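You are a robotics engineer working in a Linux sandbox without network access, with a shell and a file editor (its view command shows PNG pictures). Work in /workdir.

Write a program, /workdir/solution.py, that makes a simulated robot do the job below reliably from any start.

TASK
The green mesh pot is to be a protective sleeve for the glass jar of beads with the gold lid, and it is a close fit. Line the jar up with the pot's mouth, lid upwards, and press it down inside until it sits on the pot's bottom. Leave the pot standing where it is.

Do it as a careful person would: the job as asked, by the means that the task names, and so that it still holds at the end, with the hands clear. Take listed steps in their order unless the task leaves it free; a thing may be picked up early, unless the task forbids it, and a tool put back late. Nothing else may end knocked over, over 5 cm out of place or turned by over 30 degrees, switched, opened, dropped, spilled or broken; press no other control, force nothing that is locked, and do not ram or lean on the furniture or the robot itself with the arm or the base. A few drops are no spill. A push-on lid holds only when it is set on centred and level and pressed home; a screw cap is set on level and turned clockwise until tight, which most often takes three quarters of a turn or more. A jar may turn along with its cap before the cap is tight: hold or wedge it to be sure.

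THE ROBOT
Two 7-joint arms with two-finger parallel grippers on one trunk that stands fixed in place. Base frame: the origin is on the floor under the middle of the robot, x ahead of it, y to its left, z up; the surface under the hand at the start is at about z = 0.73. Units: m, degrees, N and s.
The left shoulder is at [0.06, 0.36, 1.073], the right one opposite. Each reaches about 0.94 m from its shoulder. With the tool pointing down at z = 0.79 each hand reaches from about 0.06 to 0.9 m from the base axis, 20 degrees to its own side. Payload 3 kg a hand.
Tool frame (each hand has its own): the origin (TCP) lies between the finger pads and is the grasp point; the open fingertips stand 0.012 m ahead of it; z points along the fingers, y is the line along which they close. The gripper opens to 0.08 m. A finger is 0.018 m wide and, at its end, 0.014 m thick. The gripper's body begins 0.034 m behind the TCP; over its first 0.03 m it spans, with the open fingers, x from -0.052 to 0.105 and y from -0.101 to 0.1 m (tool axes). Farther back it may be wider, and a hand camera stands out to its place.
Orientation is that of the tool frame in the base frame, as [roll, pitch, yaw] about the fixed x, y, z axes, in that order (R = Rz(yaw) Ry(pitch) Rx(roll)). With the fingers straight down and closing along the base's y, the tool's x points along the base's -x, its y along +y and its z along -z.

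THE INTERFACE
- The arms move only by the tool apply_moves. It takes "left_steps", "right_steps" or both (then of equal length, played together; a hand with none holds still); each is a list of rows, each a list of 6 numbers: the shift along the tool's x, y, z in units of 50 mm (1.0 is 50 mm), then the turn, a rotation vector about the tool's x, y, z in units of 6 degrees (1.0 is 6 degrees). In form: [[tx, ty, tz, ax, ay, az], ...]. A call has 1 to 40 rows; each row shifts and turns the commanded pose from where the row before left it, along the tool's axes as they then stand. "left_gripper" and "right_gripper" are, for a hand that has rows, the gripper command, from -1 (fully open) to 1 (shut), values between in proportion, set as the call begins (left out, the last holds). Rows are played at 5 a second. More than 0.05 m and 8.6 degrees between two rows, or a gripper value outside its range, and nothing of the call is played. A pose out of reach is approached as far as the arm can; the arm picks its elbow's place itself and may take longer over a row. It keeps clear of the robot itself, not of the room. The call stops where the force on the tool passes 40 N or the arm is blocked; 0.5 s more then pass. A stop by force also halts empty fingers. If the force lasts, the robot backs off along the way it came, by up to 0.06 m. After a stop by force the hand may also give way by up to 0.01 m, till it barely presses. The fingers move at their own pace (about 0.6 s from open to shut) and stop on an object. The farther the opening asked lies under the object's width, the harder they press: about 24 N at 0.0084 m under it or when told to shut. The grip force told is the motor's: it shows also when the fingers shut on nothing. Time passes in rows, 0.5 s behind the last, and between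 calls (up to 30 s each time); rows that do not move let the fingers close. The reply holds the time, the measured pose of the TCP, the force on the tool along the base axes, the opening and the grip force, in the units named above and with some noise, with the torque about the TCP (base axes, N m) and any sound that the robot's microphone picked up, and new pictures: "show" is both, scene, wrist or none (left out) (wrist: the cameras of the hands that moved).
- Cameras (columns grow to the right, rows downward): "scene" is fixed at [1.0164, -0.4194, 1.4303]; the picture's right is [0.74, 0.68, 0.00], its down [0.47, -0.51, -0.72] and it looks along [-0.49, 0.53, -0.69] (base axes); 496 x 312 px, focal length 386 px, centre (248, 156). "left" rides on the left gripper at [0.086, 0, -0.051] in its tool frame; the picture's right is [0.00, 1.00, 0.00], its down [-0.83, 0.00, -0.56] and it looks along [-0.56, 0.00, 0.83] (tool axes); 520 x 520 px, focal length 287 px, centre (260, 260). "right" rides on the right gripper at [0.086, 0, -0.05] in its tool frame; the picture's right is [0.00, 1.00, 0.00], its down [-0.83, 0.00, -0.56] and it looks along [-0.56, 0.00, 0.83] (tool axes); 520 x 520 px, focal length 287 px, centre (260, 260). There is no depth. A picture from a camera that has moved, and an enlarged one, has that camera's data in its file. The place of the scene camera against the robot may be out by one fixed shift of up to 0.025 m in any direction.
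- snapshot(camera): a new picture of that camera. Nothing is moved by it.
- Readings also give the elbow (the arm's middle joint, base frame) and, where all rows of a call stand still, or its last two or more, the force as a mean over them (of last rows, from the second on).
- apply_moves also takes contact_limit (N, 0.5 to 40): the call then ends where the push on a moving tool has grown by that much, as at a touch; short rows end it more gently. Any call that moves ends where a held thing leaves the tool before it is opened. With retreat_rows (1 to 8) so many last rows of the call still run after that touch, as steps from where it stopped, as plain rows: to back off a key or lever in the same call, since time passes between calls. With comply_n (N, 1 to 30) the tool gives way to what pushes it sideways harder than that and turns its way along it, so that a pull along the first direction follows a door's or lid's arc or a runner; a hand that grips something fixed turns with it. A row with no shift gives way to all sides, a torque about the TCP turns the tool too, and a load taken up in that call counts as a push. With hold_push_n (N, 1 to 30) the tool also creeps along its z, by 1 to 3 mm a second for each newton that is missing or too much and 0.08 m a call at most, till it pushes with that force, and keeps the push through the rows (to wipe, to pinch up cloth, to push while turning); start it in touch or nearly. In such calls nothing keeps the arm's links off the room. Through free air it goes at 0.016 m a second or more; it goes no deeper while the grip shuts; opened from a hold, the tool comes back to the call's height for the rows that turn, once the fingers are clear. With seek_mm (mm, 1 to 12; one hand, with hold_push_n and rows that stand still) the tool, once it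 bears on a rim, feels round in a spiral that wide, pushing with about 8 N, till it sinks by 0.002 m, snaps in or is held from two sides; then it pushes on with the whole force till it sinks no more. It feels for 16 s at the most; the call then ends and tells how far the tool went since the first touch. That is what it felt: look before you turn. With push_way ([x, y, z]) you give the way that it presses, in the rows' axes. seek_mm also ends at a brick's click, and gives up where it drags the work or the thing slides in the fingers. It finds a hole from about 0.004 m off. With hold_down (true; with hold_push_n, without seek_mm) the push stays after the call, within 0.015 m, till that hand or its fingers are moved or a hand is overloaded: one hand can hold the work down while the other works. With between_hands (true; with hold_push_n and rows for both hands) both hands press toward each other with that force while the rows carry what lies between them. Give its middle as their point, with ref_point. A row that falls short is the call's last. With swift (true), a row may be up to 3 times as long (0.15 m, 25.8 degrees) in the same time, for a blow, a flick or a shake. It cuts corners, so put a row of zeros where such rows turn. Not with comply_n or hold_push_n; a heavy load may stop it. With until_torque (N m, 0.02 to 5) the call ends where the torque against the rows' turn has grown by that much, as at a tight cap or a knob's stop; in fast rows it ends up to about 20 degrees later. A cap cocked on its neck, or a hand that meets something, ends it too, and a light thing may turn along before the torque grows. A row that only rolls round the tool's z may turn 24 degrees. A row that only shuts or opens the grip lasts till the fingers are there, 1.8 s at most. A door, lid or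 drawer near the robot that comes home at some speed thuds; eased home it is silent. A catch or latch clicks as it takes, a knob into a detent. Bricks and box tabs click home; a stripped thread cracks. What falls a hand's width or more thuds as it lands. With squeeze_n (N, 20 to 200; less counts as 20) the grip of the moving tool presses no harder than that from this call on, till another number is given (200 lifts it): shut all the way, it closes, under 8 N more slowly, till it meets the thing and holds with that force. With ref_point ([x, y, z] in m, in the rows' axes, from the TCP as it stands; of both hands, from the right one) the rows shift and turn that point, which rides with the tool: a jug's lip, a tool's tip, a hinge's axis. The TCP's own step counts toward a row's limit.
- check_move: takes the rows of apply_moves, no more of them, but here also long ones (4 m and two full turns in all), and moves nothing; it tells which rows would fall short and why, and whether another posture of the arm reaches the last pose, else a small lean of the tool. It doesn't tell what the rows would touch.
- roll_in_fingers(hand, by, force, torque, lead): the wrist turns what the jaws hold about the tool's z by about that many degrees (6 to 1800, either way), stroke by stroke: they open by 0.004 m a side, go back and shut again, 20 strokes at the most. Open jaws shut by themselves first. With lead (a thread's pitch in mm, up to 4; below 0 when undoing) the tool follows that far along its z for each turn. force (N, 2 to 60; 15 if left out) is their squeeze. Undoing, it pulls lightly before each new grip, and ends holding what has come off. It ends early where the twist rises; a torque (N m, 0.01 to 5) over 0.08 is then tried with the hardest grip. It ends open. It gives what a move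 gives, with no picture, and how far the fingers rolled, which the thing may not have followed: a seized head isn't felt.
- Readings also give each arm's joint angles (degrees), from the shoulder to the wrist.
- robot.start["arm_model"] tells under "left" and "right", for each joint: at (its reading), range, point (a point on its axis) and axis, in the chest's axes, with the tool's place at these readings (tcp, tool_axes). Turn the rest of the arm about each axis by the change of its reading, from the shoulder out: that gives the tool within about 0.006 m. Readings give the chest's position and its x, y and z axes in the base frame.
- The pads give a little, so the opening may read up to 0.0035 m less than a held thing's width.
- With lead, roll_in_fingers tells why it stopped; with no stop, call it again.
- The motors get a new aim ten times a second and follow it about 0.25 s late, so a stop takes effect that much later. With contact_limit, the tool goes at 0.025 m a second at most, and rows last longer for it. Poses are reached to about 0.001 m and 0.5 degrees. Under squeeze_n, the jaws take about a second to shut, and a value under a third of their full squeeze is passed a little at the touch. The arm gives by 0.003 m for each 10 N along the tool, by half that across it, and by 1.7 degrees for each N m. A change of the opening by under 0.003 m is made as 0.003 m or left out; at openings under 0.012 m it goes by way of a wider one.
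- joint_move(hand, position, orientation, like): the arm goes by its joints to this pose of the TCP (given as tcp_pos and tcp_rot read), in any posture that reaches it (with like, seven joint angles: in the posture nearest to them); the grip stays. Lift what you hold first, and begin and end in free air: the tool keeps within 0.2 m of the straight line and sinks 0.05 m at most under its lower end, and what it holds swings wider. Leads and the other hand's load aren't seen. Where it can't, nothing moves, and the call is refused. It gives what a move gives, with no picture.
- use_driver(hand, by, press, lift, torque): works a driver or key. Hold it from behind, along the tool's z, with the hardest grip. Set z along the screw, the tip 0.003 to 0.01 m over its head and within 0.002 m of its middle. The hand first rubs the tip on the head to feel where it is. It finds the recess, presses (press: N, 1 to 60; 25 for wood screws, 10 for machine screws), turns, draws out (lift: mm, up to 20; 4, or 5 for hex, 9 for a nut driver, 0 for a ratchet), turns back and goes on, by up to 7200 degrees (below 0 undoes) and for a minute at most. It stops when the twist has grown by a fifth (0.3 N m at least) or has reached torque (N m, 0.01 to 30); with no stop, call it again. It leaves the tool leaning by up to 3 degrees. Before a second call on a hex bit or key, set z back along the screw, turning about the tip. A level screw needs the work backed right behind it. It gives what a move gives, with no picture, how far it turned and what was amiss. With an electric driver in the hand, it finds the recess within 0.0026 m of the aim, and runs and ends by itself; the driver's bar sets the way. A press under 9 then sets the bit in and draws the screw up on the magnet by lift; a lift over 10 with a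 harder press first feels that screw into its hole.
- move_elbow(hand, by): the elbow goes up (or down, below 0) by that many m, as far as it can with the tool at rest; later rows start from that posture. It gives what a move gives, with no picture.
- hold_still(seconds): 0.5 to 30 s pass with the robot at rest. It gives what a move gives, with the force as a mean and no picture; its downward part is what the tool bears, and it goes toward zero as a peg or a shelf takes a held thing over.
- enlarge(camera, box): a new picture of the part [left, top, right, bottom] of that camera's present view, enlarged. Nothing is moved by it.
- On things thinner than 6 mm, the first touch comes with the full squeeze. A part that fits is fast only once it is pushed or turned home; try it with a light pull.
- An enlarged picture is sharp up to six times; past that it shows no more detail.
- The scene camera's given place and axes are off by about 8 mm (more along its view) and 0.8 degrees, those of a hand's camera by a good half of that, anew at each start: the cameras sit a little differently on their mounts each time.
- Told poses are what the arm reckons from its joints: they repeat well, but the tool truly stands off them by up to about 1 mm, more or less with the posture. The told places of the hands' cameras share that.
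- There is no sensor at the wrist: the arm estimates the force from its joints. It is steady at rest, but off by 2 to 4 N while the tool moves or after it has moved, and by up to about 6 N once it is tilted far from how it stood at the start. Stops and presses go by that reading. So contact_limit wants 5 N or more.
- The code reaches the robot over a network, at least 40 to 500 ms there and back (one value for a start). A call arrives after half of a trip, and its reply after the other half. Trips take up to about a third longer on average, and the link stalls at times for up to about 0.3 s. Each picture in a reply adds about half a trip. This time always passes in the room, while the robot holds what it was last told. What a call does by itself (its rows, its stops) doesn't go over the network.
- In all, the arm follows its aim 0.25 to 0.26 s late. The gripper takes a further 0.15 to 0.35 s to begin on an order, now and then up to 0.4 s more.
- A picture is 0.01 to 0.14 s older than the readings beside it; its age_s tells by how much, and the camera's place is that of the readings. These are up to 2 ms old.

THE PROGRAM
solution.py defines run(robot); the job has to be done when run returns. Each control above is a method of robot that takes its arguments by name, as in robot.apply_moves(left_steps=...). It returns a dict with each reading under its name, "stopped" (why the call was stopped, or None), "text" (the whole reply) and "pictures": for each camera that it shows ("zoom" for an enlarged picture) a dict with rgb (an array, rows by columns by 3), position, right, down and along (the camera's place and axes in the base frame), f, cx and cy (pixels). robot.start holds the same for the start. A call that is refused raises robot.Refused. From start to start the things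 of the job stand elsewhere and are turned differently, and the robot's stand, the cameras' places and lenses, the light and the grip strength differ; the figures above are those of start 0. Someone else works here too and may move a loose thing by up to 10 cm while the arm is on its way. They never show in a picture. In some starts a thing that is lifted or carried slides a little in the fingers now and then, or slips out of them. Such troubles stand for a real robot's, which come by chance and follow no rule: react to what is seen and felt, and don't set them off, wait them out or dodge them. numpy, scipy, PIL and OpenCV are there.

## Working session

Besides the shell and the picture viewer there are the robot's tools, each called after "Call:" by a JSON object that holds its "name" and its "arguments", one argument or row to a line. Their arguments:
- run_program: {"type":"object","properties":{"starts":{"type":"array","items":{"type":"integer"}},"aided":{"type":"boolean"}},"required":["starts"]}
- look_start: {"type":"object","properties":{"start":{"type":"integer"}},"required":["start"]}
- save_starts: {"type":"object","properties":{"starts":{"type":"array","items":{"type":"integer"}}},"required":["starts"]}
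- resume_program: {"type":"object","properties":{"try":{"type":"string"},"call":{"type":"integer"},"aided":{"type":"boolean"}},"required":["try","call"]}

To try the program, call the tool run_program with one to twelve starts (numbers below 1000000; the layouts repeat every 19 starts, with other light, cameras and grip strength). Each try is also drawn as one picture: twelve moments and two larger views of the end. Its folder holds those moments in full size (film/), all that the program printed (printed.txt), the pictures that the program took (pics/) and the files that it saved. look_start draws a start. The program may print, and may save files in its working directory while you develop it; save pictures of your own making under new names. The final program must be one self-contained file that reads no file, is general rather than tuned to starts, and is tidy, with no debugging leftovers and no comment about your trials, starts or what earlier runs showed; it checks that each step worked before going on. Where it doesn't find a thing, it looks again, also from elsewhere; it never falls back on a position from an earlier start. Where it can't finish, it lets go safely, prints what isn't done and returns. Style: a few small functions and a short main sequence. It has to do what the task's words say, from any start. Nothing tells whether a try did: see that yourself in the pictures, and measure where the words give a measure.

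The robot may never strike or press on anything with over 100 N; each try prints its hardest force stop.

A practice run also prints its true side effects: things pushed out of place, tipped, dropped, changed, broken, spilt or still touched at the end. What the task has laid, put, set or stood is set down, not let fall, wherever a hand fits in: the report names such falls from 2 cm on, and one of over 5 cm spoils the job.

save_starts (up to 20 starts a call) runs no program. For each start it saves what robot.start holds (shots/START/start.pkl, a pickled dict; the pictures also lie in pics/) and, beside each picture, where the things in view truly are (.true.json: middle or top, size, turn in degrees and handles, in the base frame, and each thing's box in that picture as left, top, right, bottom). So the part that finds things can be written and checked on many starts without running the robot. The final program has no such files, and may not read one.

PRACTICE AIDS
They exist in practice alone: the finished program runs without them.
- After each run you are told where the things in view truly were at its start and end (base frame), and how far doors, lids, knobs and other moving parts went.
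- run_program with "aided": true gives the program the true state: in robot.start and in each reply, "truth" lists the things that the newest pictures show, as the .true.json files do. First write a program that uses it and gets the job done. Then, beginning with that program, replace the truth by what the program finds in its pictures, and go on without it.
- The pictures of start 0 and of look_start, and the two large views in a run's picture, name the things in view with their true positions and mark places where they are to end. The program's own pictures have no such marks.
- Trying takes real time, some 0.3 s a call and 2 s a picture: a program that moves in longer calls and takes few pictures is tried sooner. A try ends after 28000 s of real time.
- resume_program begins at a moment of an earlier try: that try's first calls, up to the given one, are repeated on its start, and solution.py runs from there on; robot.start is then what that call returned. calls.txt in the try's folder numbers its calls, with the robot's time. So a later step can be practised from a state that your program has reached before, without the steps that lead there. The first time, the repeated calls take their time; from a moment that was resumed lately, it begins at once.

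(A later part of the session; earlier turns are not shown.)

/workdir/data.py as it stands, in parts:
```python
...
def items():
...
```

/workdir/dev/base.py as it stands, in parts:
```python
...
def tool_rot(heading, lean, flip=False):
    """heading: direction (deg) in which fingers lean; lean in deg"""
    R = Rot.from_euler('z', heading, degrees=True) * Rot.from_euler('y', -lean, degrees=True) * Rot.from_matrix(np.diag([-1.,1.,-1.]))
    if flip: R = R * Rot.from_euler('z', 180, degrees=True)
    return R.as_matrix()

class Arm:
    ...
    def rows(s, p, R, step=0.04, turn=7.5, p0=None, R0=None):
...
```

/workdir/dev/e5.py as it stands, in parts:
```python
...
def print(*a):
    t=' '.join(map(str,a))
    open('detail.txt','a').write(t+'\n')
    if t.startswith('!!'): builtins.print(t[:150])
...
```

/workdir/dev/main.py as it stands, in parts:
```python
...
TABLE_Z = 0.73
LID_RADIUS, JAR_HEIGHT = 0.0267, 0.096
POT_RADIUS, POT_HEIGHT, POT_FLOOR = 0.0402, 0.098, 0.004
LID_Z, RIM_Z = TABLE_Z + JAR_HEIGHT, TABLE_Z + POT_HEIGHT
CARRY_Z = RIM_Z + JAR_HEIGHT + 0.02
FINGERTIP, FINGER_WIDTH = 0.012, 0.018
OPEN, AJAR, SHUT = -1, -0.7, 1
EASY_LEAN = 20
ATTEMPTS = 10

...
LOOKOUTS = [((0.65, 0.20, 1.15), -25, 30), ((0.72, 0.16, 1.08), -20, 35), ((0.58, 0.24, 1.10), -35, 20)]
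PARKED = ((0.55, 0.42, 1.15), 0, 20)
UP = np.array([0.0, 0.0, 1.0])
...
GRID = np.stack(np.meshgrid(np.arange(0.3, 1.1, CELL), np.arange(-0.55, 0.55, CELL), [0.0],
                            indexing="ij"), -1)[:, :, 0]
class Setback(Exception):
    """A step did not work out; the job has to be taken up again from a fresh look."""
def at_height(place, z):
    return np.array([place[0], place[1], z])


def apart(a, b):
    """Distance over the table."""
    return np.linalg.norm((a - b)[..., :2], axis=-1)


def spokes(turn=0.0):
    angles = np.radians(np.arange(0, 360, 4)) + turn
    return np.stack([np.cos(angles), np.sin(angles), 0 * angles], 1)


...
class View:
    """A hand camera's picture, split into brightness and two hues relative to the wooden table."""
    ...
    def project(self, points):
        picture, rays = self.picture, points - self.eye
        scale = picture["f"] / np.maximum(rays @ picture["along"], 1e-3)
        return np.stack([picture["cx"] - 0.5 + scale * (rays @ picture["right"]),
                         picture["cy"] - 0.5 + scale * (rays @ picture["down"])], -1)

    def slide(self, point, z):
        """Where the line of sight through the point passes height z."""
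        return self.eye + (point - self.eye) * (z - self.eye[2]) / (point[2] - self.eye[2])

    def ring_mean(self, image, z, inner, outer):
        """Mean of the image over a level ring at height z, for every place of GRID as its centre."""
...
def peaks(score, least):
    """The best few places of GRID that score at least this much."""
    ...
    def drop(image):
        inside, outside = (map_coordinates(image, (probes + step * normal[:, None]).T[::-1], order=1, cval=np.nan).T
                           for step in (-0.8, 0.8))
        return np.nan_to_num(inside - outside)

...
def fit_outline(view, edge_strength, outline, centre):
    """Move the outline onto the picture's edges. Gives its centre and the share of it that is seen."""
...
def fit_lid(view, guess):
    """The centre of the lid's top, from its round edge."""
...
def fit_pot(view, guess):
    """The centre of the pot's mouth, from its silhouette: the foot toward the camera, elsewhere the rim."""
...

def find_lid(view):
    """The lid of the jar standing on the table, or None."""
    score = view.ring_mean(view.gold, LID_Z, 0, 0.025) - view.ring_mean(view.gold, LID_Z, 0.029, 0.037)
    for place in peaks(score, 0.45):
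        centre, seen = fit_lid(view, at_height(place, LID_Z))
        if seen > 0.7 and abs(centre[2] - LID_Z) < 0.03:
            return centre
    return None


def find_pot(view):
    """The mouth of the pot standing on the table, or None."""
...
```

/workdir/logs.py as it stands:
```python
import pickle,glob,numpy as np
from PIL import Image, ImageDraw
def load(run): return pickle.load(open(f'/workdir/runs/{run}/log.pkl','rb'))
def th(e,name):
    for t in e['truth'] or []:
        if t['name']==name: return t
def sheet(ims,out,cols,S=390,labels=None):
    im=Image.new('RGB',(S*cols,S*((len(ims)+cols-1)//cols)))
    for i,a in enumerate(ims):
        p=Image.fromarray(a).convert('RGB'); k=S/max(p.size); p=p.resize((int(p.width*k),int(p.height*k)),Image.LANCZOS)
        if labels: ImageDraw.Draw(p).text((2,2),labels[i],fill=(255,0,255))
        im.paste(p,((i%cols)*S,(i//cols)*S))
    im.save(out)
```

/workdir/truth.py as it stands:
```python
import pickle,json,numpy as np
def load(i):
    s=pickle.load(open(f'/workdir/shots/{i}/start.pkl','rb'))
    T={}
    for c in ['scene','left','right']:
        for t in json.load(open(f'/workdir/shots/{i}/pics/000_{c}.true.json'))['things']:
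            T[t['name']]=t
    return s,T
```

View /workdir/pics/g.png

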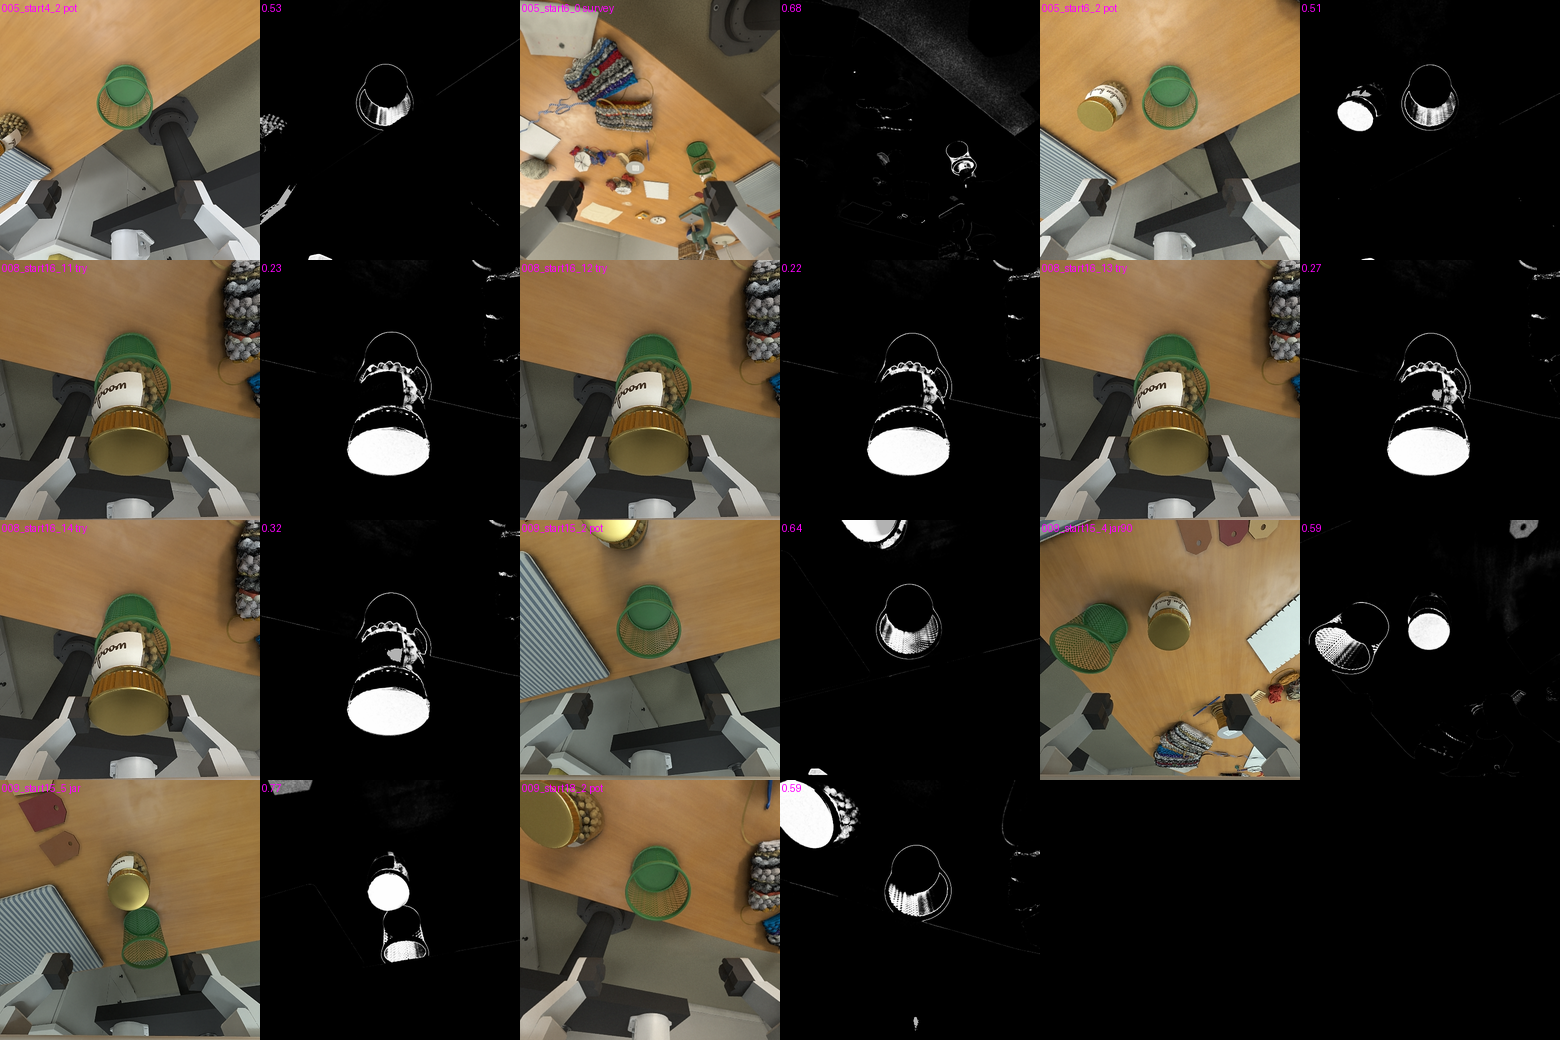

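```bash
cd /workdir && cat > ev7.py <<'EOF'
import sys,time; sys.path.insert(0,'dev')
from data import *
from main import *
import logs
np.set_printoptions(precision=1,suppress=True,linewidth=200)
ims=[];lab=[];seen=set()
for e in items():
    if e['jar'] is None or e['pot'] is None: continue
    pic=e['pic']; tag=e['tag']
    if tag!='heldpot' : continue
    v=View(pic,np.eye(3),np.zeros(3))
    J=e['jar']+[0,0,0.0495]
    c,q=fit_lid(v,e['p'])
    print(e['name'],(c-J)*1000,round(q,2),(J-e['p'])*1000)
    im=pic['rgb'].copy()
    for u in v.project(c+LID_RADIUS*spokes()): 
        if 0<=u[0]<519 and 0<=u[1]<519: im[int(u[1]+.5),int(u[0]+.5)]=(255,0,255)
    g=np.dstack([(v.gold*255).astype(np.uint8)]*3)
    ims+=[im[260:520,130:390],g[260:520,130:390]]; lab+=[e['name'],'%.2f'%q]
logs.sheet(ims[:48],'pics/g.png',8,200,lab)
EOF
python ev7.py
```

```text
004_start14_9 [1.1 3.3 3.5] 0.72 [-0.1 -0.2  0.3]
004_start2_9 [ 0.5 -2.   1.8] 0.81 [-0.3  0.2 -0.2]
005_start0_9 [ 2.2 -3.2 11.2] 0.33 [-0.5  0.4  0.2]
005_start10_9 [150.    6.2 114.4] 0.17 [-151.5   -7.5 -114.6]
005_start11_9 [  1.5  -0.9 114.1] 0.2 [   2.1    2.9 -115.1]
005_start3_9 [ 2.8 -2.4  8.3] 0.24 [ 0.8 -0.4  0. ]
005_start4_9 [11.4 -6.7 11.3] 0.18 [-0.1  0.3  0.3]
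005_start5_9 [13.6  5.1  7.1] 0.24 [0.  1.7 0.1]
005_start6_9 [1.9 2.6 2.9] 0.62 [-0.2 -0.5 -0.1]
005_start7_9 [ 2.9  0.3 -6.7] 0.78 [ 0.1 -0.9  0.4]
005_start8_9 [ 3.6 -2.1  5.1] 0.29 [ 0.2 -0.6  0.3]
005_start9_9 [102.8   3.7 106.8] 0.21 [-117.9  -13.2 -113.7]
008_start16_10 [-1.6  0.1 -1.6] 0.71 [-1.2  0.1 -0.4]
009_start12_10 [ 2.6 -1.6  1.5] 0.63 [0.7 0.9 0. ]
009_start13_10 [0.9 1.7 6.7] 0.78 [ 0.2  0.3 -0.6]
009_start15_18 [ 1.9  0.6 -1. ] 0.74 [ 0.3 -0.3  0.3]
009_start17_10 [ 0.1 -5.4  3.5] 0.86 [-0.1  1.1  0.4]
009_start18_10 [13.6  1.6  9.6] 0.18 [ 0.5 -0.9 -0.1]
009_start19_10 [-1.1 -6.5  2.7] 0.78 [-0.6  0.4 -1. ]
009_start22_10 [-0.8  2.7  9.2] 0.68 [ 0.3 -0.6 -0.2]
```

View /workdir/pics/g.png

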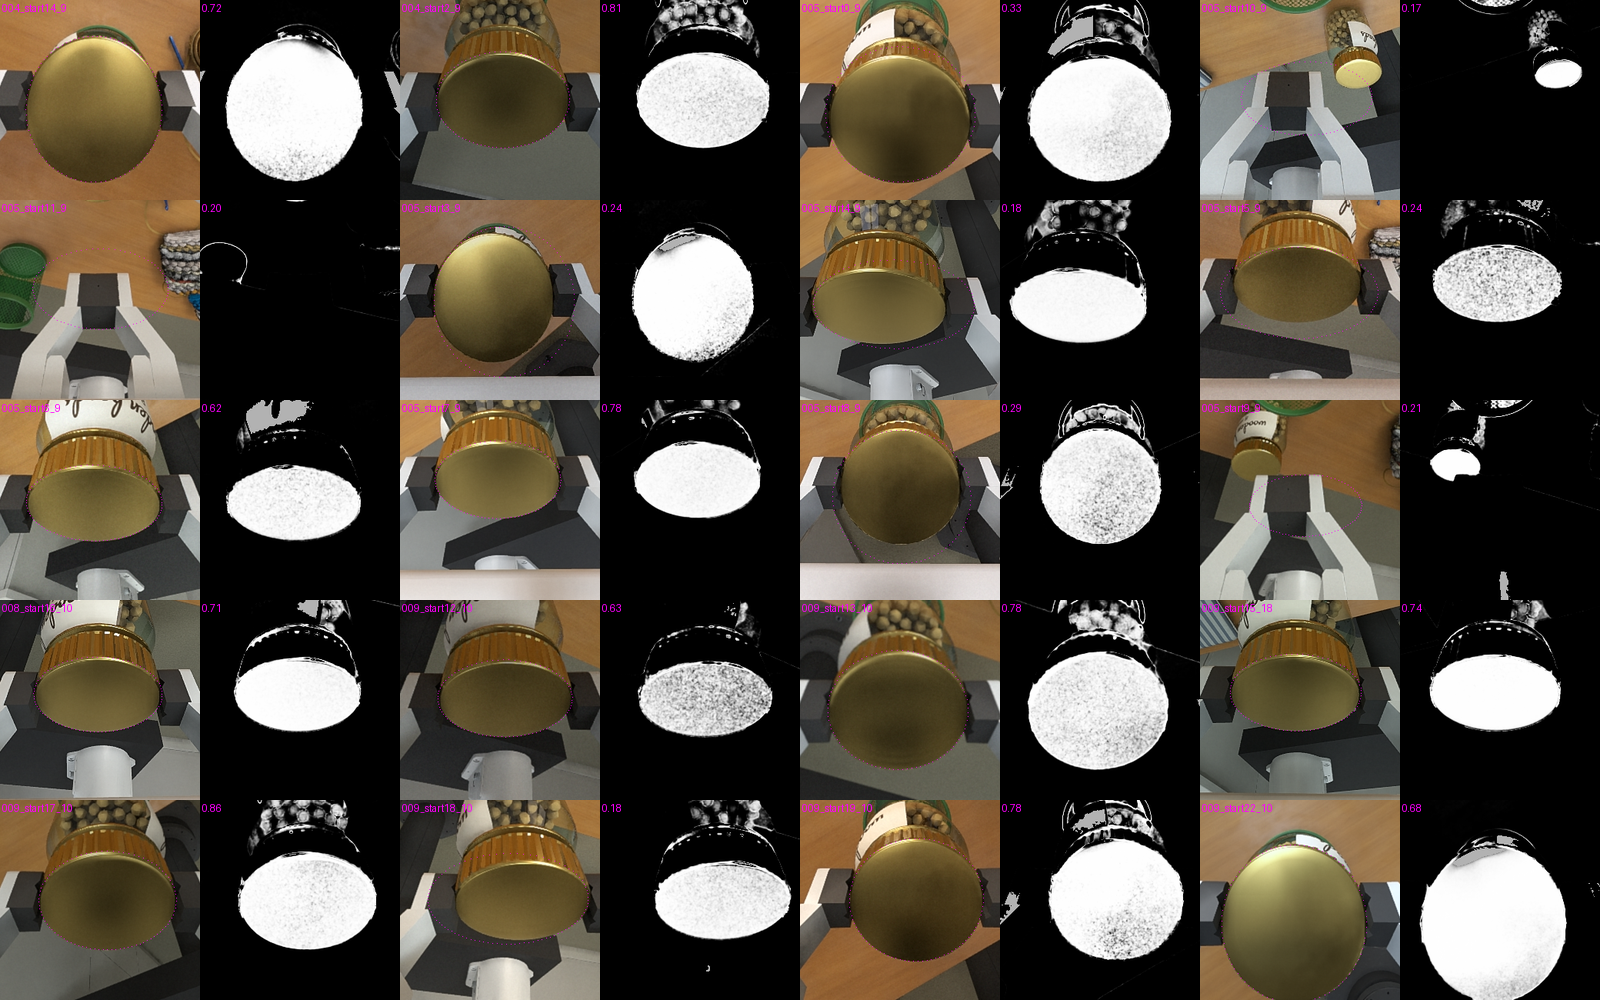

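```bash
cd /workdir && cat > ev7.py <<'EOF'
import sys,time; sys.path.insert(0,'dev')
from data import *
from main import *
import logs
np.set_printoptions(precision=1,suppress=True,linewidth=200,sign=' ',floatmode='fixed')
ref={}
for e in items():
    if e['jar'] is None or e['pot'] is None: continue
    pic=e['pic']; tag=e['tag']
    if tag not in('heldpot','jarlow','held') or e['run'][:3]<'008': continue
    v=View(pic,np.eye(3),np.zeros(3))
    J=e['jar']+[0,0,0.0495]
    z=e['p'][2] if tag!='jarlow' else LID_Z
    score = v.ring_mean(v.gold, z, 0, 0.025) - v.ring_mean(v.gold, z, 0.029, 0.037)
    pl=list(peaks(score,0.4))
    if not pl: print(e['name'],'none'); continue
    g=at_height(pl[0],z)
    c,q=fit_lid(v,g)
    outline=lambda centre,grow=0.0,turn=0.0: centre+(LID_RADIUS+grow)*spokes(turn)
    sm=cv2.GaussianBlur(v.gold,(0,0),1)
    c2,q2=fit_outline(v,lambda drop:drop(sm)/0.15,outline,g)
    print('%-16s %-8s'%(e['name'],tag),'%.2f'%score.max(),(c-J)@e['R']*1000,'%.2f'%q,'|',(c2-J)@e['R']*1000,'%.2f'%q2,(J-e['p'])*1000)
EOF
python ev7.py
```

```text
008_start16_6    jarlow   0.94 [-3.4 -1.3  3.1] 0.98 | [-4.6 -1.6  4.6] 0.96 [  0.7   0.3 -51.2]
008_start16_7    jarlow   0.94 [-3.3 -1.4  3.1] 0.93 | [-4.7 -1.8  4.6] 0.93 [ -0.1   0.1 -52.3]
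008_start16_8    held     0.96 [-1.8 -1.8  3.2] 0.78 | [-3.0 -1.8  3.9] 0.80 [-0.4 -0.4  0.7]
008_start16_9    held     0.94 [-1.7 -1.3  2.5] 0.57 | [-3.0 -1.3  3.3] 0.88 [-0.5 -0.1  0.3]
008_start16_10   heldpot  0.97 [-1.5 -0.5  1.5] 0.71 | [-2.8 -0.6  2.5] 0.89 [-1.2  0.1 -0.4]
009_start12_6    jarlow   0.90 [ 0.4  3.1 -0.8] 0.94 | [-1.0  2.7  0.9] 0.74 [ -0.4   0.1 -51.8]
009_start12_7    jarlow   0.90 [ 0.2  2.9 -0.9] 0.97 | [-1.5  2.7  1.1] 0.73 [ -0.6   0.5 -50.7]
009_start12_8    held     0.81 [ 1.8  2.2 -0.7] 0.82 | [ 0.1  2.3  0.2] 0.72 [ 0.7  0.0  0.1]
009_start12_9    held     0.78 [ 2.1  2.8 -1.6] 0.54 | [ 0.7  3.2 -0.8] 0.82 [ 0.8  0.9  0.0]
009_start12_10   heldpot  0.79 [ 1.5  2.6 -1.5] 0.61 | [ 0.3  2.8 -0.8] 0.76 [ 0.7  0.9  0.0]
009_start13_6    jarlow   0.92 [ 3.0 -2.0 -5.9] 0.83 | [ 1.9 -2.1 -5.1] 0.72 [ 16.0   7.6 -48.3]
009_start13_7    jarlow   0.92 [ 2.6 -1.9 -5.5] 0.88 | [ 1.7 -2.1 -4.7] 0.70 [ 15.2   6.3 -48.7]
009_start13_8    held     0.92 [ 2.9 -1.4 -5.1] 0.77 | [ 1.7 -1.4 -4.6] 0.66 [ 0.4  0.3  0.5]
009_start13_9    held     0.90 [ 3.1 -1.3 -6.2] 0.78 | [ 2.1 -1.3 -5.7] 0.69 [ 0.5  0.6 -0.4]
009_start13_10   heldpot  0.86 [ 3.7 -1.3 -5.8] 0.78 | [ 2.8 -1.3 -5.7] 0.69 [ 0.2  0.3 -0.6]
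009_start15_6    jarlow   0.94 [ 1.5 -1.2  0.7] 0.86 | [-0.1 -1.5  2.7] 0.97 [  0.1   0.3 -51.4]
009_start15_7    jarlow   0.94 [ 1.2 -1.1  0.9] 0.84 | [-0.4 -1.3  2.9] 0.94 [  0.2   0.4 -51.4]
009_start15_8    held     0.94 [ 1.8 -1.9  1.9] 0.68 | [ 1.4 -1.8  2.0] 0.74 [ 0.2 -0.5  0.1]
009_start15_9 none
009_start15_11   jarlow   0.94 [ 1.3 -1.9  0.8] 0.84 | [-0.2 -2.1  2.6] 0.98 [  0.4   0.1 -51.3]
009_start15_12   held     0.92 [ 1.6 -1.1  1.6] 0.63 | [ 1.0 -1.1  1.8] 0.74 [-0.2  0.5  0.5]
009_start15_13 none
009_start15_15   jarlow   0.95 [ 0.9 -1.0  0.8] 0.83 | [-0.5 -1.2  2.6] 0.96 [  0.1   0.1 -50.9]
009_start15_16   held     0.93 [ 1.6 -1.2  0.8] 0.63 | [ 1.1 -1.2  1.0] 0.74 [ 0.1 -0.5 -0.5]
009_start15_17   held     0.99 [ 2.3 -1.6  1.1] 0.79 | [ 1.6 -1.7  1.6] 0.90 [ 0.1 -0.3 -0.1]
009_start15_18   heldpot  0.99 [ 1.7 -1.2  1.0] 0.77 | [ 0.8 -1.4  1.7] 0.80 [ 0.3 -0.3  0.3]
009_start17_6    jarlow   0.88 [ 3.5  3.8 -3.8] 0.90 | [ 1.7  3.9 -1.8] 0.91 [  8.3  -3.5 -50.7]
009_start17_7    jarlow   0.88 [ 3.5  3.7 -3.6] 0.84 | [ 1.7  3.8 -1.6] 0.91 [  8.4  -2.4 -50.9]
009_start17_8    held     0.97 [ 3.6  4.1 -3.8] 0.83 | [ 2.8  4.1 -3.4] 0.70 [-0.5  0.4 -0.5]
009_start17_9    held     0.93 [ 3.4  3.6 -3.5] 0.78 | [ 2.7  3.7 -3.1] 0.68 [-0.4  0.1  0.8]
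009_start17_10   heldpot  0.95 [ 3.9  4.2 -2.9] 0.84 | [ 3.0  4.3 -2.5] 0.76 [-0.1  1.1  0.4]
009_start18_6    jarlow   0.89 [ 0.9 10.2 -2.8] 0.96 | [-0.6 10.1 -1.1] 0.89 [ -0.2   0.4 -51.9]
009_start18_7    jarlow   0.89 [ 1.0 10.0 -3.0] 0.91 | [-0.5  9.9 -1.3] 0.89 [  0.4  -0.4 -51.0]
009_start18_8    held     0.95 [ 2.7  9.6 -2.6] 0.68 | [ 1.4  9.8 -1.8] 0.80 [ 0.0  0.2  0.1]
009_start18_9    held     0.87 [ 3.5  9.7 -3.1] 0.47 | [ 2.3  9.9 -2.4] 0.74 [-0.6  0.3 -0.1]
009_start18_10   heldpot  0.94 [ 3.0  8.9 -3.3] 0.50 | [ 1.5  9.2 -2.4] 0.82 [ 0.5 -0.9 -0.1]
009_start19_6    jarlow   0.95 [ 3.5  5.8 -1.2] 0.91 | [ 3.3  6.2 -1.1] 0.88 [ 20.4  -5.1 -46.6]
009_start19_7    jarlow   0.95 [ 3.2  5.8 -1.0] 0.87 | [ 2.9  6.1 -0.8] 0.84 [ 20.4  -5.5 -47.0]
009_start19_8    held     0.90 [ 3.1  6.1 -1.2] 0.83 | [ 2.2  6.0 -0.8] 0.70 [ 0.1  0.0  0.3]
009_start19_9    held     0.87 [ 3.5  5.6 -1.2] 0.81 | [ 2.6  5.6 -0.5] 0.72 [-0.3 -0.3  0.2]
009_start19_10   heldpot  0.89 [ 3.7  6.0 -1.2] 0.77 | [ 2.7  6.1 -0.5] 0.64 [-0.6  0.4 -1.0]
009_start22_6    jarlow   0.74 [ 3.6 -1.6 -6.8] 0.80 | [ 4.0 -1.5 -7.4] 0.87 [ 33.8 -13.5 -36.9]
009_start22_7    jarlow   0.75 [ 3.6 -1.6 -6.8] 0.86 | [ 3.9 -1.4 -7.4] 0.88 [ 32.3 -12.6 -37.0]
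009_start22_8    held     0.92 [ 4.1 -2.0 -7.3] 0.64 | [ 3.6 -1.9 -7.1] 0.61 [-0.3 -0.3  0.5]
009_start22_9    held     0.94 [ 4.6 -2.3 -7.8] 0.66 | [ 4.3 -2.3 -7.6] 0.64 [ 0.1 -0.7  0.2]
009_start22_10   heldpot  0.93 [ 4.8 -1.8 -8.0] 0.72 | [ 4.3 -1.8 -7.8] 0.68 [ 0.3 -0.6 -0.2]
```

```bash
cd /workdir && cat > ev8.py <<'EOF'
import sys,glob; sys.path.insert(0,'dev')
import logs
from main import *
np.set_printoptions(precision=1,suppress=True,linewidth=200,sign=' ',floatmode='fixed')
def calib(obs):
    A=[np.c_[np.zeros((3,2)),np.eye(3)]/0.005];b=[np.zeros(3)]
    for v,X in obs:
        d=X-v.eye; d/=np.linalg.norm(d)
        W=(np.eye(3)-np.outer(d,d))/0.0004+np.outer(d,d)/0.003
        A.append(W@np.c_[np.eye(3)[:,:2],-v.tool_axes]); b.append(W@(X-LID_Z*UP))
    A=np.vstack(A);b=np.concatenate(b)
    x=np.linalg.lstsq(A,b,rcond=None)[0]
    return x[2:],np.r_[x[:2],LID_Z],np.abs(A@x-b)[3:].max()
for f in sorted(glob.glob('runs/00[89]*/log.pkl')):
    L=logs.load(f.split('/')[1]); G={}
    for e in L: G.setdefault(e['tag'],e)
    J=np.array(logs.th(G['jar'],'bead jar')['centre']); J[2]=0.826
    P=np.array(logs.th(G['pot'],'hook pot')['centre']); P[2]=0.828
    V=lambda t,d=np.zeros(3):View(G[t]['pic'],G[t]['R'],d)
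    obs=[(v,find_lid(v)) for v in map(V,('jar90','jar','jarlow'))]
    d,X,r=calib(obs)
    v=V('heldpot',d); z=G['heldpot']['p'][2]
    score = sum(v.ring_mean(v.green, z, inner, 0.04) - v.ring_mean(v.green, z, 0.043, 0.048) for z, inner in ((RIM_Z, 0.0355), (TABLE_Z, 0.03)))
    pk=at_height(next(peaks(score,0.0)),RIM_Z); c,q=fit_pot(v,pk)
    sc = v.ring_mean(v.gold, z, 0, 0.025) - v.ring_mean(v.gold, z, 0.029, 0.037)
    l,ql=fit_lid(v,at_height(next(peaks(sc,0.0)),z)); Jh=np.array(logs.th(G['heldpot'],'bead jar')['centre'])+[0,0,0.0495]
    print(f.split('/')[1],'lean %.0f'%np.degrees(np.arccos(-G['pot']['R'][2,2])),'res %.1f'%r,'lid',(X-J)[:2]*1000,'pot',(find_pot(V('pot',d))-P)[:2]*1000,'held: score %.2f'%score.max(),(pk-P)[:2]*1000,'fit',(c-P)*1000,'%.2f'%q,'slid',(v.slide(c,RIM_Z)-P)[:2]*1000,'inhand',(l-Jh)*1000)
EOF
python ev8.py
```

```text
008_start16 lean 0 res 0.9 lid [-0.2 -0.3] pot [-1.2 -0.2] held: score 0.91 [-1.0  1.0] fit [-0.6 -0.0  2.5] 0.57 slid [-1.9 -0.4] inhand [ 2.2 -0.8  2.2]
009_start12 lean 0 res 0.4 lid [ 1.8 -1.1] pot [ 1.3 -1.1] held: score 0.83 [ 1.0 -1.0] fit [ 1.9 -0.5  1.9] 0.56 slid [ 1.0 -1.1] inhand [ 3.0  0.2  1.6]
009_start13 lean 20 res 0.3 lid [ 0.0  1.4] pot [ 0.3  1.1] held: score 0.79 [ 1.0  1.0] fit [ 0.8  1.0  2.9] 0.51 slid [-0.1  0.7] inhand [ 1.1  1.1  1.2]
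009_start15 lean 0 res 0.4 lid [ 1.1 -0.2] pot [ 1.0 -0.6] held: score 0.91 [ 1.0 -1.0] fit [ 1.3 -0.8  2.0] 0.57 slid [ 0.3 -0.4] inhand [ 1.8 -0.4  0.8]
009_start17 lean 10 res 0.5 lid [-0.1 -0.7] pot [ 0.2 -0.7] held: score 0.83 [ 1.0 -2.0] fit [ 0.6 -1.0  1.3] 0.56 slid [ 0.1 -0.7] inhand [-0.2 -1.0 -0.0]
009_start18 lean 0 res 0.8 lid [ 0.6 -0.8] pot [-0.4 -0.9] held: score 0.89 [ 0.0 -1.0] fit [ 0.0 -1.2  2.0] 0.56 slid [-0.9 -1.7] inhand [ 3.0  1.2  1.9]
009_start19 lean 25 res 0.9 lid [ 1.2  0.8] pot [ 0.5  0.1] held: score 0.80 [ 2.0 -1.0] fit [ 1.1 -0.5  1.5] 0.51 slid [ 0.7 -0.4] inhand [ 1.3 -0.1  0.4]
009_start22 lean 45 res 0.6 lid [ 1.5 -1.2] pot [ 0.8 -1.3] held: score 0.12 [ 10.0 -10.0] fit [ 10.0 -10.0   0.0] 0.00 slid [ 10.0 -10.0] inhand [ 1.2 -1.2  1.9]
```

```bash
cd /workdir && cat > ev9.py <<'EOF'
import sys,glob; sys.path.insert(0,'dev')
import logs
from main import *
ims=[]
for f in sorted(glob.glob('runs/00[89]*/log.pkl')):
    L=logs.load(f.split('/')[1])
    for e in L[:1]:
        v=View(e['pic'],e['R'],np.zeros(3))
        rough=np.abs(v.light-cv2.GaussianBlur(v.light,(0,0),4))
        wood=(np.abs(v.red)<0.13)&(np.abs(v.yellow)<0.3)&(rough<0.08)
        free=v.ring_mean(wood,TABLE_Z,0,0.055)>0.99
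        im=e['pic']['rgb'].copy()
        im[~wood]//=3
        for u in v.project(GRID[free]+TABLE_Z*UP): im[int(u[1]),int(u[0])]=(0,0,255)
        ims.append(im)
logs.sheet(ims,'pics/g.png',4,390)
EOF
python ev9.py
```

```text
(no output)
```

View /workdir/pics/g.png

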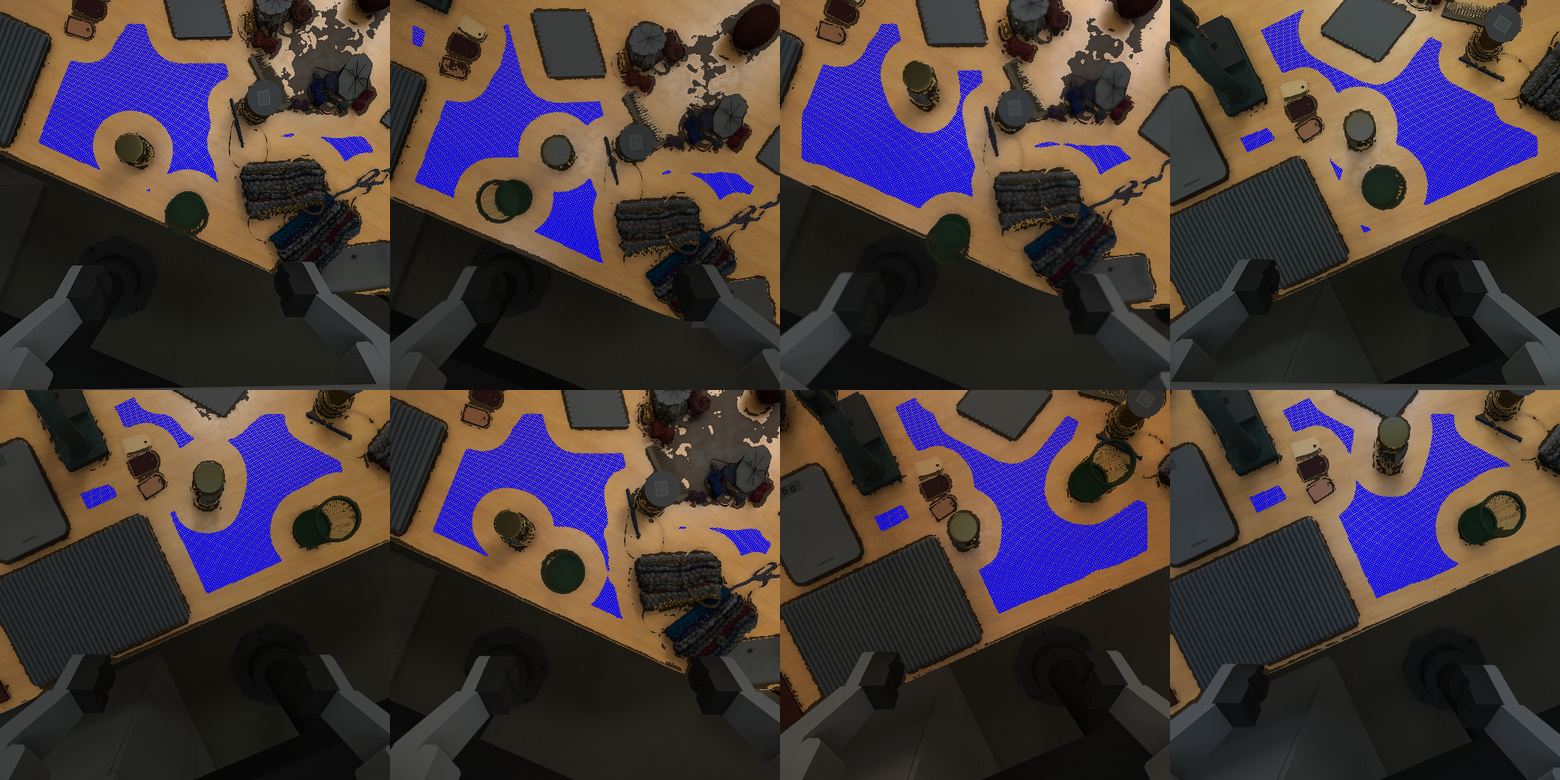

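```bash
cd /workdir && python - <<'EOF'
s=open('dev/main.py').read()
s=s[:s.index('def find_lid(view):')]
s+='''def find_lid(view, z=LID_Z, least_seen=0.7):
    """The centre of the lid at about height z, or None."""
    score = view.ring_mean(view.gold, z, 0, 0.025) - view.ring_mean(view.gold, z, 0.029, 0.037)
    for place in peaks(score, 0.5):
        centre, seen = fit_lid(view, at_height(place, z))
        if seen > least_seen and abs(centre[2] - z) < 0.03:
            return centre
    return None


def find_pot(view, least_seen=0.6):
    """The mouth of the pot standing on the table, or None."""
    score = sum(view.ring_mean(view.green, z, inner, 0.04) - view.ring_mean(view.green, z, 0.043, 0.048)
                for z, inner in ((RIM_Z, 0.0355), (TABLE_Z, 0.03)))
    for place in peaks(score, 0.4):
        centre, seen = fit_pot(view, at_height(place, RIM_Z))
        if seen > least_seen and abs(centre[2] - RIM_Z) < 0.03:
            return view.slide(centre, RIM_Z)
    return None


def lid_shows_in(view, pot):
    gold = view.ring_mean(view.gold, LID_Z + POT_FLOOR, 0, 0.022)
    return gold[apart(GRID, pot) < 0.008].max() > 0.8


def bare_places(view):
    """The places of GRID with nothing but plain wood around them."""
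    rough = np.abs(view.light - cv2.GaussianBlur(view.light, (0, 0), 4))
    wood = (np.abs(view.red) < 0.13) & (np.abs(view.yellow) < 0.3) & (rough < 0.08)
    return GRID[view.ring_mean(wood, TABLE_Z, 0, 0.055) > 0.99]


def mount_error(sightings):
    """How far the camera sits off its told place, from sightings of the resting lid with the hand turned."""
    terms, values = [np.c_[np.zeros((3, 2)), np.eye(3)] / 0.005], [np.zeros(3)]
    for view, centre in sightings:
        ray = (centre - view.eye) / np.linalg.norm(centre - view.eye)
        along = np.outer(ray, ray)
        weight = (np.eye(3) - along) / 0.0004 + along / 0.003
        terms.append(weight @ np.c_[np.eye(3)[:, :2], -view.tool_axes])
        values.append(weight @ (centre - LID_Z * UP))
    terms, values = np.vstack(terms), np.concatenate(values)
    solution = np.linalg.lstsq(terms, values, rcond=None)[0]
    if np.abs(terms @ solution - values)[3:].max() > 3 or np.linalg.norm(solution[2:]) > 0.02:
        raise Setback("the sightings of the lid disagree")
    return solution[2:], at_height(solution, LID_Z)


# ---------------------------------------------------------------- moving

def tool_axes(heading, lean):
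    """Fingers down and leaning toward the heading, with the camera on that side (degrees)."""
    return Rotation.from_euler("xyz", [180, -lean, heading], degrees=True).as_matrix()


class Arm:
    def __init__(self, robot, hand):
        self.robot, self.hand, self.readings = robot, hand, robot.start
        self.side = 1 if hand == "left" else -1
        self.shoulder = np.array(robot.start["chest position"]) + [0.06, 0.36 * self.side, 0]
        self.mount_error = np.zeros(3)
        self.taken_from = None

    @property
    def position(self):
        return np.array(self.readings[self.hand + "_tcp_pos"])

    @property
    def axes(self):
        return Rotation.from_euler("xyz", self.readings[self.hand + "_tcp_rot"], degrees=True).as_matrix()

    @property
    def width(self):
        return self.readings[self.hand + "_grip_width"]

    def holds_lid(self):
        return abs(self.width - 2 * LID_RADIUS) < 0.005

    def stretch(self, place, lean):
        """The wrist's distance from the shoulder, with the TCP at these places and this lean."""
        cos, sin = np.cos(np.radians(lean)), np.sin(np.radians(lean))
        return np.hypot(apart(place, self.shoulder) - 0.088 * cos - 0.207 * sin,
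                        place[..., 2] - self.shoulder[2] + 0.207 * cos - 0.088 * sin)

    def effort(self, *places):
        """The least lean with which the hand works at all these places, and the stretch it then has."""
        points = np.array([at_height(place, z) for place in places for z in (LID_Z, CARRY_Z)])
        lean = next((lean for lean in range(0, 45, 5) if self.stretch(points, lean).max() < EASY_STRETCH), 45)
        return lean, self.stretch(points, lean).max()

    def facing(self, place, lean, turn=0):
        outward = place - self.shoulder
        return tool_axes(np.degrees(np.arctan2(outward[1], outward[0])) + turn * self.side, lean)

    def attitude(self, axes):
        """Tool axes as a tilt about x and y and a heading, counted so that the wrist stays in its range."""
        tilt = Rotation.align_vectors([axes[:, 2]], [-UP])[0]
        x, y, _ = tilt.inv().apply(axes[:, 0])
        return np.r_[tilt.as_rotvec()[:2], self.side * (np.pi / 2 + np.arctan2(-x, self.side * y))]

    def rows_to(self, position, axes, step):
        start, end = np.r_[self.position, self.attitude(self.axes)], np.r_[position, self.attitude(axes)]
        count = max(np.linalg.norm((end - start)[:3]) / step, np.degrees(np.linalg.norm((end - start)[3:])) / 6.5)
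        poses = np.linspace(start, end, int(count) + 2)
        turns = (Rotation.from_rotvec(poses[:, 3:] * [1, 1, 0]) * Rotation.from_rotvec(poses[:, 3:] * UP)
                 * Rotation.from_matrix(tool_axes(0, 0)))
        back = turns[:-1].inv()
        return np.c_[back.apply(np.diff(poses[:, :3], axis=0)) / 0.05, (back * turns[1:]).as_rotvec(degrees=True) / 6]

    def play(self, rows, **options):
        """Gives why the rows were stopped, or None."""
        for first in range(0, len(rows), 40):
            try:
                self.readings = self.robot.apply_moves(**{self.hand + "_steps": rows[first:first + 40].tolist()},
                                                       **options)
            except self.robot.Refused as refusal:
                raise Setback(f"a move was refused: {refusal}")
            if self.readings["stopped"]:
                break
        return self.readings["stopped"]

    def move(self, position, axes=None, step=0.04, **options):
        return self.play(self.rows_to(position, self.axes if axes is None else axes, step), **options)

    def go(self, position, axes=None, step=0.04, **options):
        """A move that has to arrive."""
        stopped = self.move(position, axes, step, **options)
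        if stopped or np.linalg.norm(self.position - position) > 0.01:
            raise Setback(f"the {self.hand} hand did not arrive: {stopped or 'out of reach'}")

    def go_to_post(self, post):
        (x, y, z), heading, lean = post
        self.go(np.array([x, y * self.side, z]), tool_axes(heading * self.side, lean))

    def grip(self, command):
        self.play(np.zeros((1, 6)), **{self.hand + "_gripper": command})

    def look(self):
        self.play(np.zeros((1, 6)))
        picture = self.robot.snapshot(camera=self.hand)["pictures"][self.hand]
        return View(picture, self.axes, self.mount_error)

    def look_at(self, place, axes, distance):
        self.go(place - distance * axes[:, 2], axes)
        return self.look()


def choose_arm(arms, *places):
    arm = min(arms, key=lambda arm: arm.effort(*places))
    return arm, arm.effort(*places)[0]


def make_way(arms, working):
    for arm in arms:
        if arm is not working:
            arm.go_to_post(PARKED)


# ---------------------------------------------------------------- the steps

def survey(arms, attempt):
    """Gives the pot, the lid (None if it is in the pot) and the places where the table is bare."""
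    for number in range(len(LOOKOUTS)):
        views = []
        for arm in arms:
            arm.go_to_post(LOOKOUTS[(attempt + number) % len(LOOKOUTS)])
            views.append(arm.look())
        pots = [(view, pot) for view in views if (pot := find_pot(view)) is not None]
        if not pots:
            continue
        pot = np.mean([pot for _, pot in pots], axis=0)
        for view in views:
            lid = find_lid(view)
            if lid is not None and apart(view.slide(lid, LID_Z), pot) > 0.05:
                return pot, view.slide(lid, LID_Z), bare_places(view)
        if any(lid_shows_in(view, place) for view, place in pots):
            return pot, None, None
    raise Setback("the jar or the pot is not to be seen")


def sight_lid(arm, lid, axes):
    """Look at the lid from close by with the hand turned two ways, which also sets the camera right."""
    quarter_turn = Rotation.from_euler("z", -90 * arm.side, degrees=True).as_matrix()
    sightings = []
    for view_axes, distance in ((axes @ quarter_turn, 0.11), (axes, 0.11), (axes, 0.05)):
        view = arm.look_at(lid, view_axes, distance)
        centre = find_lid(view)
        if centre is None or apart(centre, lid) > 0.04:
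            raise Setback("the jar is not where it was seen")
        sightings.append((view, centre))
        lid = view.slide(centre, LID_Z)
    correction, lid = mount_error(sightings)
    arm.mount_error = arm.mount_error + correction
    return lid


def lid_in_hand(arm, view):
    """Where the lid lies between the fingers, in tool axes."""
    centre = find_lid(view, arm.position[2], least_seen=0.3)
    if centre is None:
        raise Setback("the lid is not between the fingers")
    return (centre - arm.position) @ arm.axes


def take_jar(arm, lid, lean):
    """Grip the jar by its lid and lift it. Gives where the lid lay between the fingers."""
    axes = arm.facing(lid, lean)
    lid = sight_lid(arm, lid, axes)
    arm.go(lid + 0.001 * UP, axes, step=0.01, contact_limit=TOUCH)
    seat = lid_in_hand(arm, arm.look())
    if np.linalg.norm(seat) > 0.008:
        raise Setback("the jar is not in the middle of the hand")
    arm.grip(SHUT)
    if not arm.holds_lid():
        raise Setback("the fingers did not close on the lid")
    arm.taken_from = arm.position, axes
    carry(arm, lid, axes)
    return seat


def carry(arm, place, axes):
    arm.go(at_height(place, CARRY_Z), axes, step=0.02)
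    if not arm.holds_lid():
        raise Setback("the jar slipped out")


def release(arm):
    arm.grip(AJAR)
    arm.taken_from = None
    arm.move(at_height(arm.position, max(arm.position[2], CARRY_Z)), step=0.02)
    arm.grip(OPEN)


def set_down(arm, place, axes):
    carry(arm, arm.position, arm.axes)
    carry(arm, place, axes)
    arm.move(at_height(place, LID_Z - 0.005), axes, step=0.005, contact_limit=TOUCH)
    release(arm)


def fetch_nearer(arms, lid, pot, bare):
    """Bring a far jar to a bare place within easy reach of both hands. Gives where its lid then is."""
    places = bare + LID_Z * UP
    easy = np.all([arm.stretch(places, 0) < EASY_STRETCH for arm in arms], axis=0)
    places = places[easy & (apart(places, pot) > 0.13)]
    if not len(places):
        return lid
    place = places[apart(places, lid).argmin()]
    arm, lean = choose_arm(arms, lid)
    make_way(arms, arm)
    take_jar(arm, lid, lean)
    set_down(arm, place, arm.facing(place, lean))
    return place


def line_up(arm, pot, lean, seat):
    """Bring the held jar over the pot's mouth, by what the camera shows of the pot beyond the jar."""
    axes = arm.facing(pot, lean)
    stand_off = 0.08 * (lean > EASY_LEAN) * np.cross(UP, axes[:, 1])
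    for _ in range(3):
        carry(arm, pot - stand_off, axes)
        view, expected = arm.look(), pot
        pot = find_pot(view, least_seen=0.35)
        if pot is None:
            raise Setback("the pot is not where it was seen")
        if apart(pot, expected) < 0.005:
            slid = axes @ ((lid_in_hand(arm, view) - seat) * [1, 0, 1])
            carry(arm, pot - slid, axes)
            return pot
    raise Setback("the pot does not stay in one place")


def lower_into_pot(arm):
    """Go down till the jar stands or the fingertips meet the rim, then let go."""
    arm.move(at_height(arm.position, RIM_Z), step=0.004, contact_limit=TOUCH)
    if not arm.holds_lid():
        raise Setback("the jar slipped out")
    if arm.position[2] > RIM_Z + FINGERTIP + 0.008:
        raise Setback("the jar did not go into the pot")
    arm.move(arm.position + 0.001 * UP)
    release(arm)


def see_jar_in_pot(arm, pot, axes):
    view = arm.look_at(pot, axes, 0.11)
    pot = find_pot(view, least_seen=0.5)
    if pot is None or not lid_shows_in(view, pot):
        raise Setback("the jar is not seen in the pot")
    return pot


def press_home(arm, pot):
    """Press on the lid with shut fingers, and feel that it lies as low as the pot's bottom lets it."""
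    lean = arm.effort(pot)[0]
    axes = arm.facing(pot, lean)
    pot = see_jar_in_pot(arm, pot, axes)
    seated = LID_Z + POT_FLOOR - FINGERTIP * axes[2, 2] + FINGER_WIDTH / 2 * axes[2, 0]
    arm.grip(SHUT)
    for force in (15, 30):
        arm.go(at_height(pot, seated + 0.02), axes, step=0.01, contact_limit=TOUCH)
        touched = arm.move(at_height(pot, seated - 0.015), axes, step=0.002, contact_limit=force)
        if touched and abs(arm.position[2] - seated) < 0.005:
            arm.go(at_height(pot, CARRY_Z), axes)
            arm.grip(OPEN)
            see_jar_in_pot(arm, pot, axes)
            return
    raise Setback("the jar does not sit on the pot's bottom")


def let_go_safely(arm):
    """Put a jar that is still held back where it came from, and take the open hand up."""
    try:
        if arm.taken_from and arm.holds_lid():
            set_down(arm, *arm.taken_from)
    except Setback as setback:
        print(f"While putting the jar back: {setback}.")
    if arm.holds_lid():
        arm.grip(AJAR)
    arm.taken_from = None
    arm.move(at_height(arm.position, max(arm.position[2], CARRY_Z)), step=0.02)
    arm.grip(OPEN)


def do_job(arms, attempt):
    pot, lid, bare = survey(arms, attempt)
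    arm, lean = choose_arm(arms, pot)
    if lid is not None:
        if choose_arm(arms, lid, pot)[1] > max(lean, EASY_LEAN):
            lid = fetch_nearer(arms, lid, pot, bare)
        arm, lean = choose_arm(arms, lid, pot)
        make_way(arms, arm)
        seat = take_jar(arm, lid, lean)
        pot = line_up(arm, pot, lean, seat)
        lower_into_pot(arm)
    make_way(arms, arm)
    press_home(arm, pot)
    arm.go_to_post(PARKED)


def run(robot):
    arms = [Arm(robot, "left"), Arm(robot, "right")]
    for attempt in range(ATTEMPTS):
        try:
            do_job(arms, attempt)
            print("Done: the jar sits on the pot's bottom, lid upwards.")
            return
        except Setback as setback:
            print(f"Setback: {setback}.")
            for arm in arms:
                let_go_safely(arm)
    print("Not done: the jar is not seated in the pot.")
'''
s=s.replace('EASY_LEAN = 20\n','EASY_LEAN, EASY_STRETCH = 20, 0.705\nTOUCH = 10\n')
open('dev/main.py','w').write(s)
EOF
cat > dev/harness.py <<'EOF'


import pickle as _pk, builtins as _bi
_run = run
_det = open('detail.txt', 'a', buffering=1)
def print(*a):
    _bi.print(*[str(x)[:160] for x in a]); _det.write(' '.join(map(str, a)) + '\n')
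class _Proxy:
    def __init__(s, robot):
        s.r, s.start, s.Refused, s.log, s.last, s.S = robot, robot.start, robot.Refused, [], robot.start, {}
        s.note(robot.start)
    def note(s, r):
        for t in r.get('truth') or []:
            if t['name'] in ('bead jar', 'hook pot'):
                _det.write('      truth %s %s tilt %s\n' % (t['name'], t['centre'], t['tilt']))
    def who(s):
        import inspect
        return '/'.join(f.function for f in inspect.stack()[2:7] if f.function not in ('play', 'move', 'run', '_run', 'do_job'))
    def apply_moves(s, **k):
        r = s.last = s.r.apply_moves(**k); h = 'left' if 'left_steps' in k else 'right'
        _det.write('%6.1f %s %s n%d %s %s F%s w%s %s\n' % (r['time_s'], h[0], s.who(), len(k[h + '_steps']), r[h + '_tcp_pos'], r[h + '_tcp_rot'], r[h + '_wrist_force'], r[h + '_grip_width'], (r['stopped'] or '')[:90]))
        return r
    def snapshot(s, camera):
        r = s.r.snapshot(camera=camera); s.note(r)
        s.log.append(dict(tag=s.who(), cam=camera, pic=r['pictures'][camera], p=np.array(s.last[camera + '_tcp_pos']), R=Rotation.from_euler('xyz', s.last[camera + '_tcp_rot'], degrees=True).as_matrix(), truth=r.get('truth')))
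        return r
def run(robot):
    p = _Proxy(robot)
    try: _run(p)
    finally: _pk.dump(p.log, open('log.pkl', 'wb'))
EOF
cat dev/main.py dev/harness.py > solution.py
cd dev && python - <<'EOF'
from main import *
import pickle
class Rb: start=pickle.load(open('../shots/3/start.pkl','rb'))
np.set_printoptions(precision=3,suppress=True)
import base
print(np.allclose(tool_axes(25,30),base.tool_rot(25,30,True)))
for h in('left','right'):
    a=Arm(Rb,h); print(np.degrees(a.attitude(a.axes)), np.degrees(a.attitude(tool_axes(-25*a.side,30))))
    tgt=tool_axes(-25*a.side,30); rows=a.rows_to(np.array([0.65,0.2*a.side,1.15]),tgt,0.04)
    p,R=a.position,a.axes
    for r in rows: p=p+R@r[:3]*0.05; R=R@Rotation.from_rotvec(r[3:]*6,degrees=True).as_matrix()
    print(len(rows),rows[0],p,np.abs(R-tgt).max(),np.linalg.norm(rows[:,3:],axis=1).max()*6)
    ax=a.facing(np.array([.8,0,.8]),30); print(ax[:,0],np.cross(UP,ax[:,1]))
EOF
```

```text
True
[  0.  -0. 180.] [-12.679 -27.189 -25.   ]
32 [-0.092 -0.006 -0.05   0.058 -0.145  1.068] [0.65 0.2  1.15] 2.55351295663786e-15 6.474413446759533
[ 0.779 -0.379  0.5  ] [ 0.899 -0.437  0.   ]
[   0.    -0.  -180.2] [ 12.679 -27.189  25.   ]
32 [-0.022  0.077 -0.042 -0.059 -0.145 -1.069] [ 0.65 -0.2   1.15] 1.7763568394002505e-15 6.480597571122934
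[0.779 0.379 0.5  ] [ 0.899  0.438 -0.   ]
```

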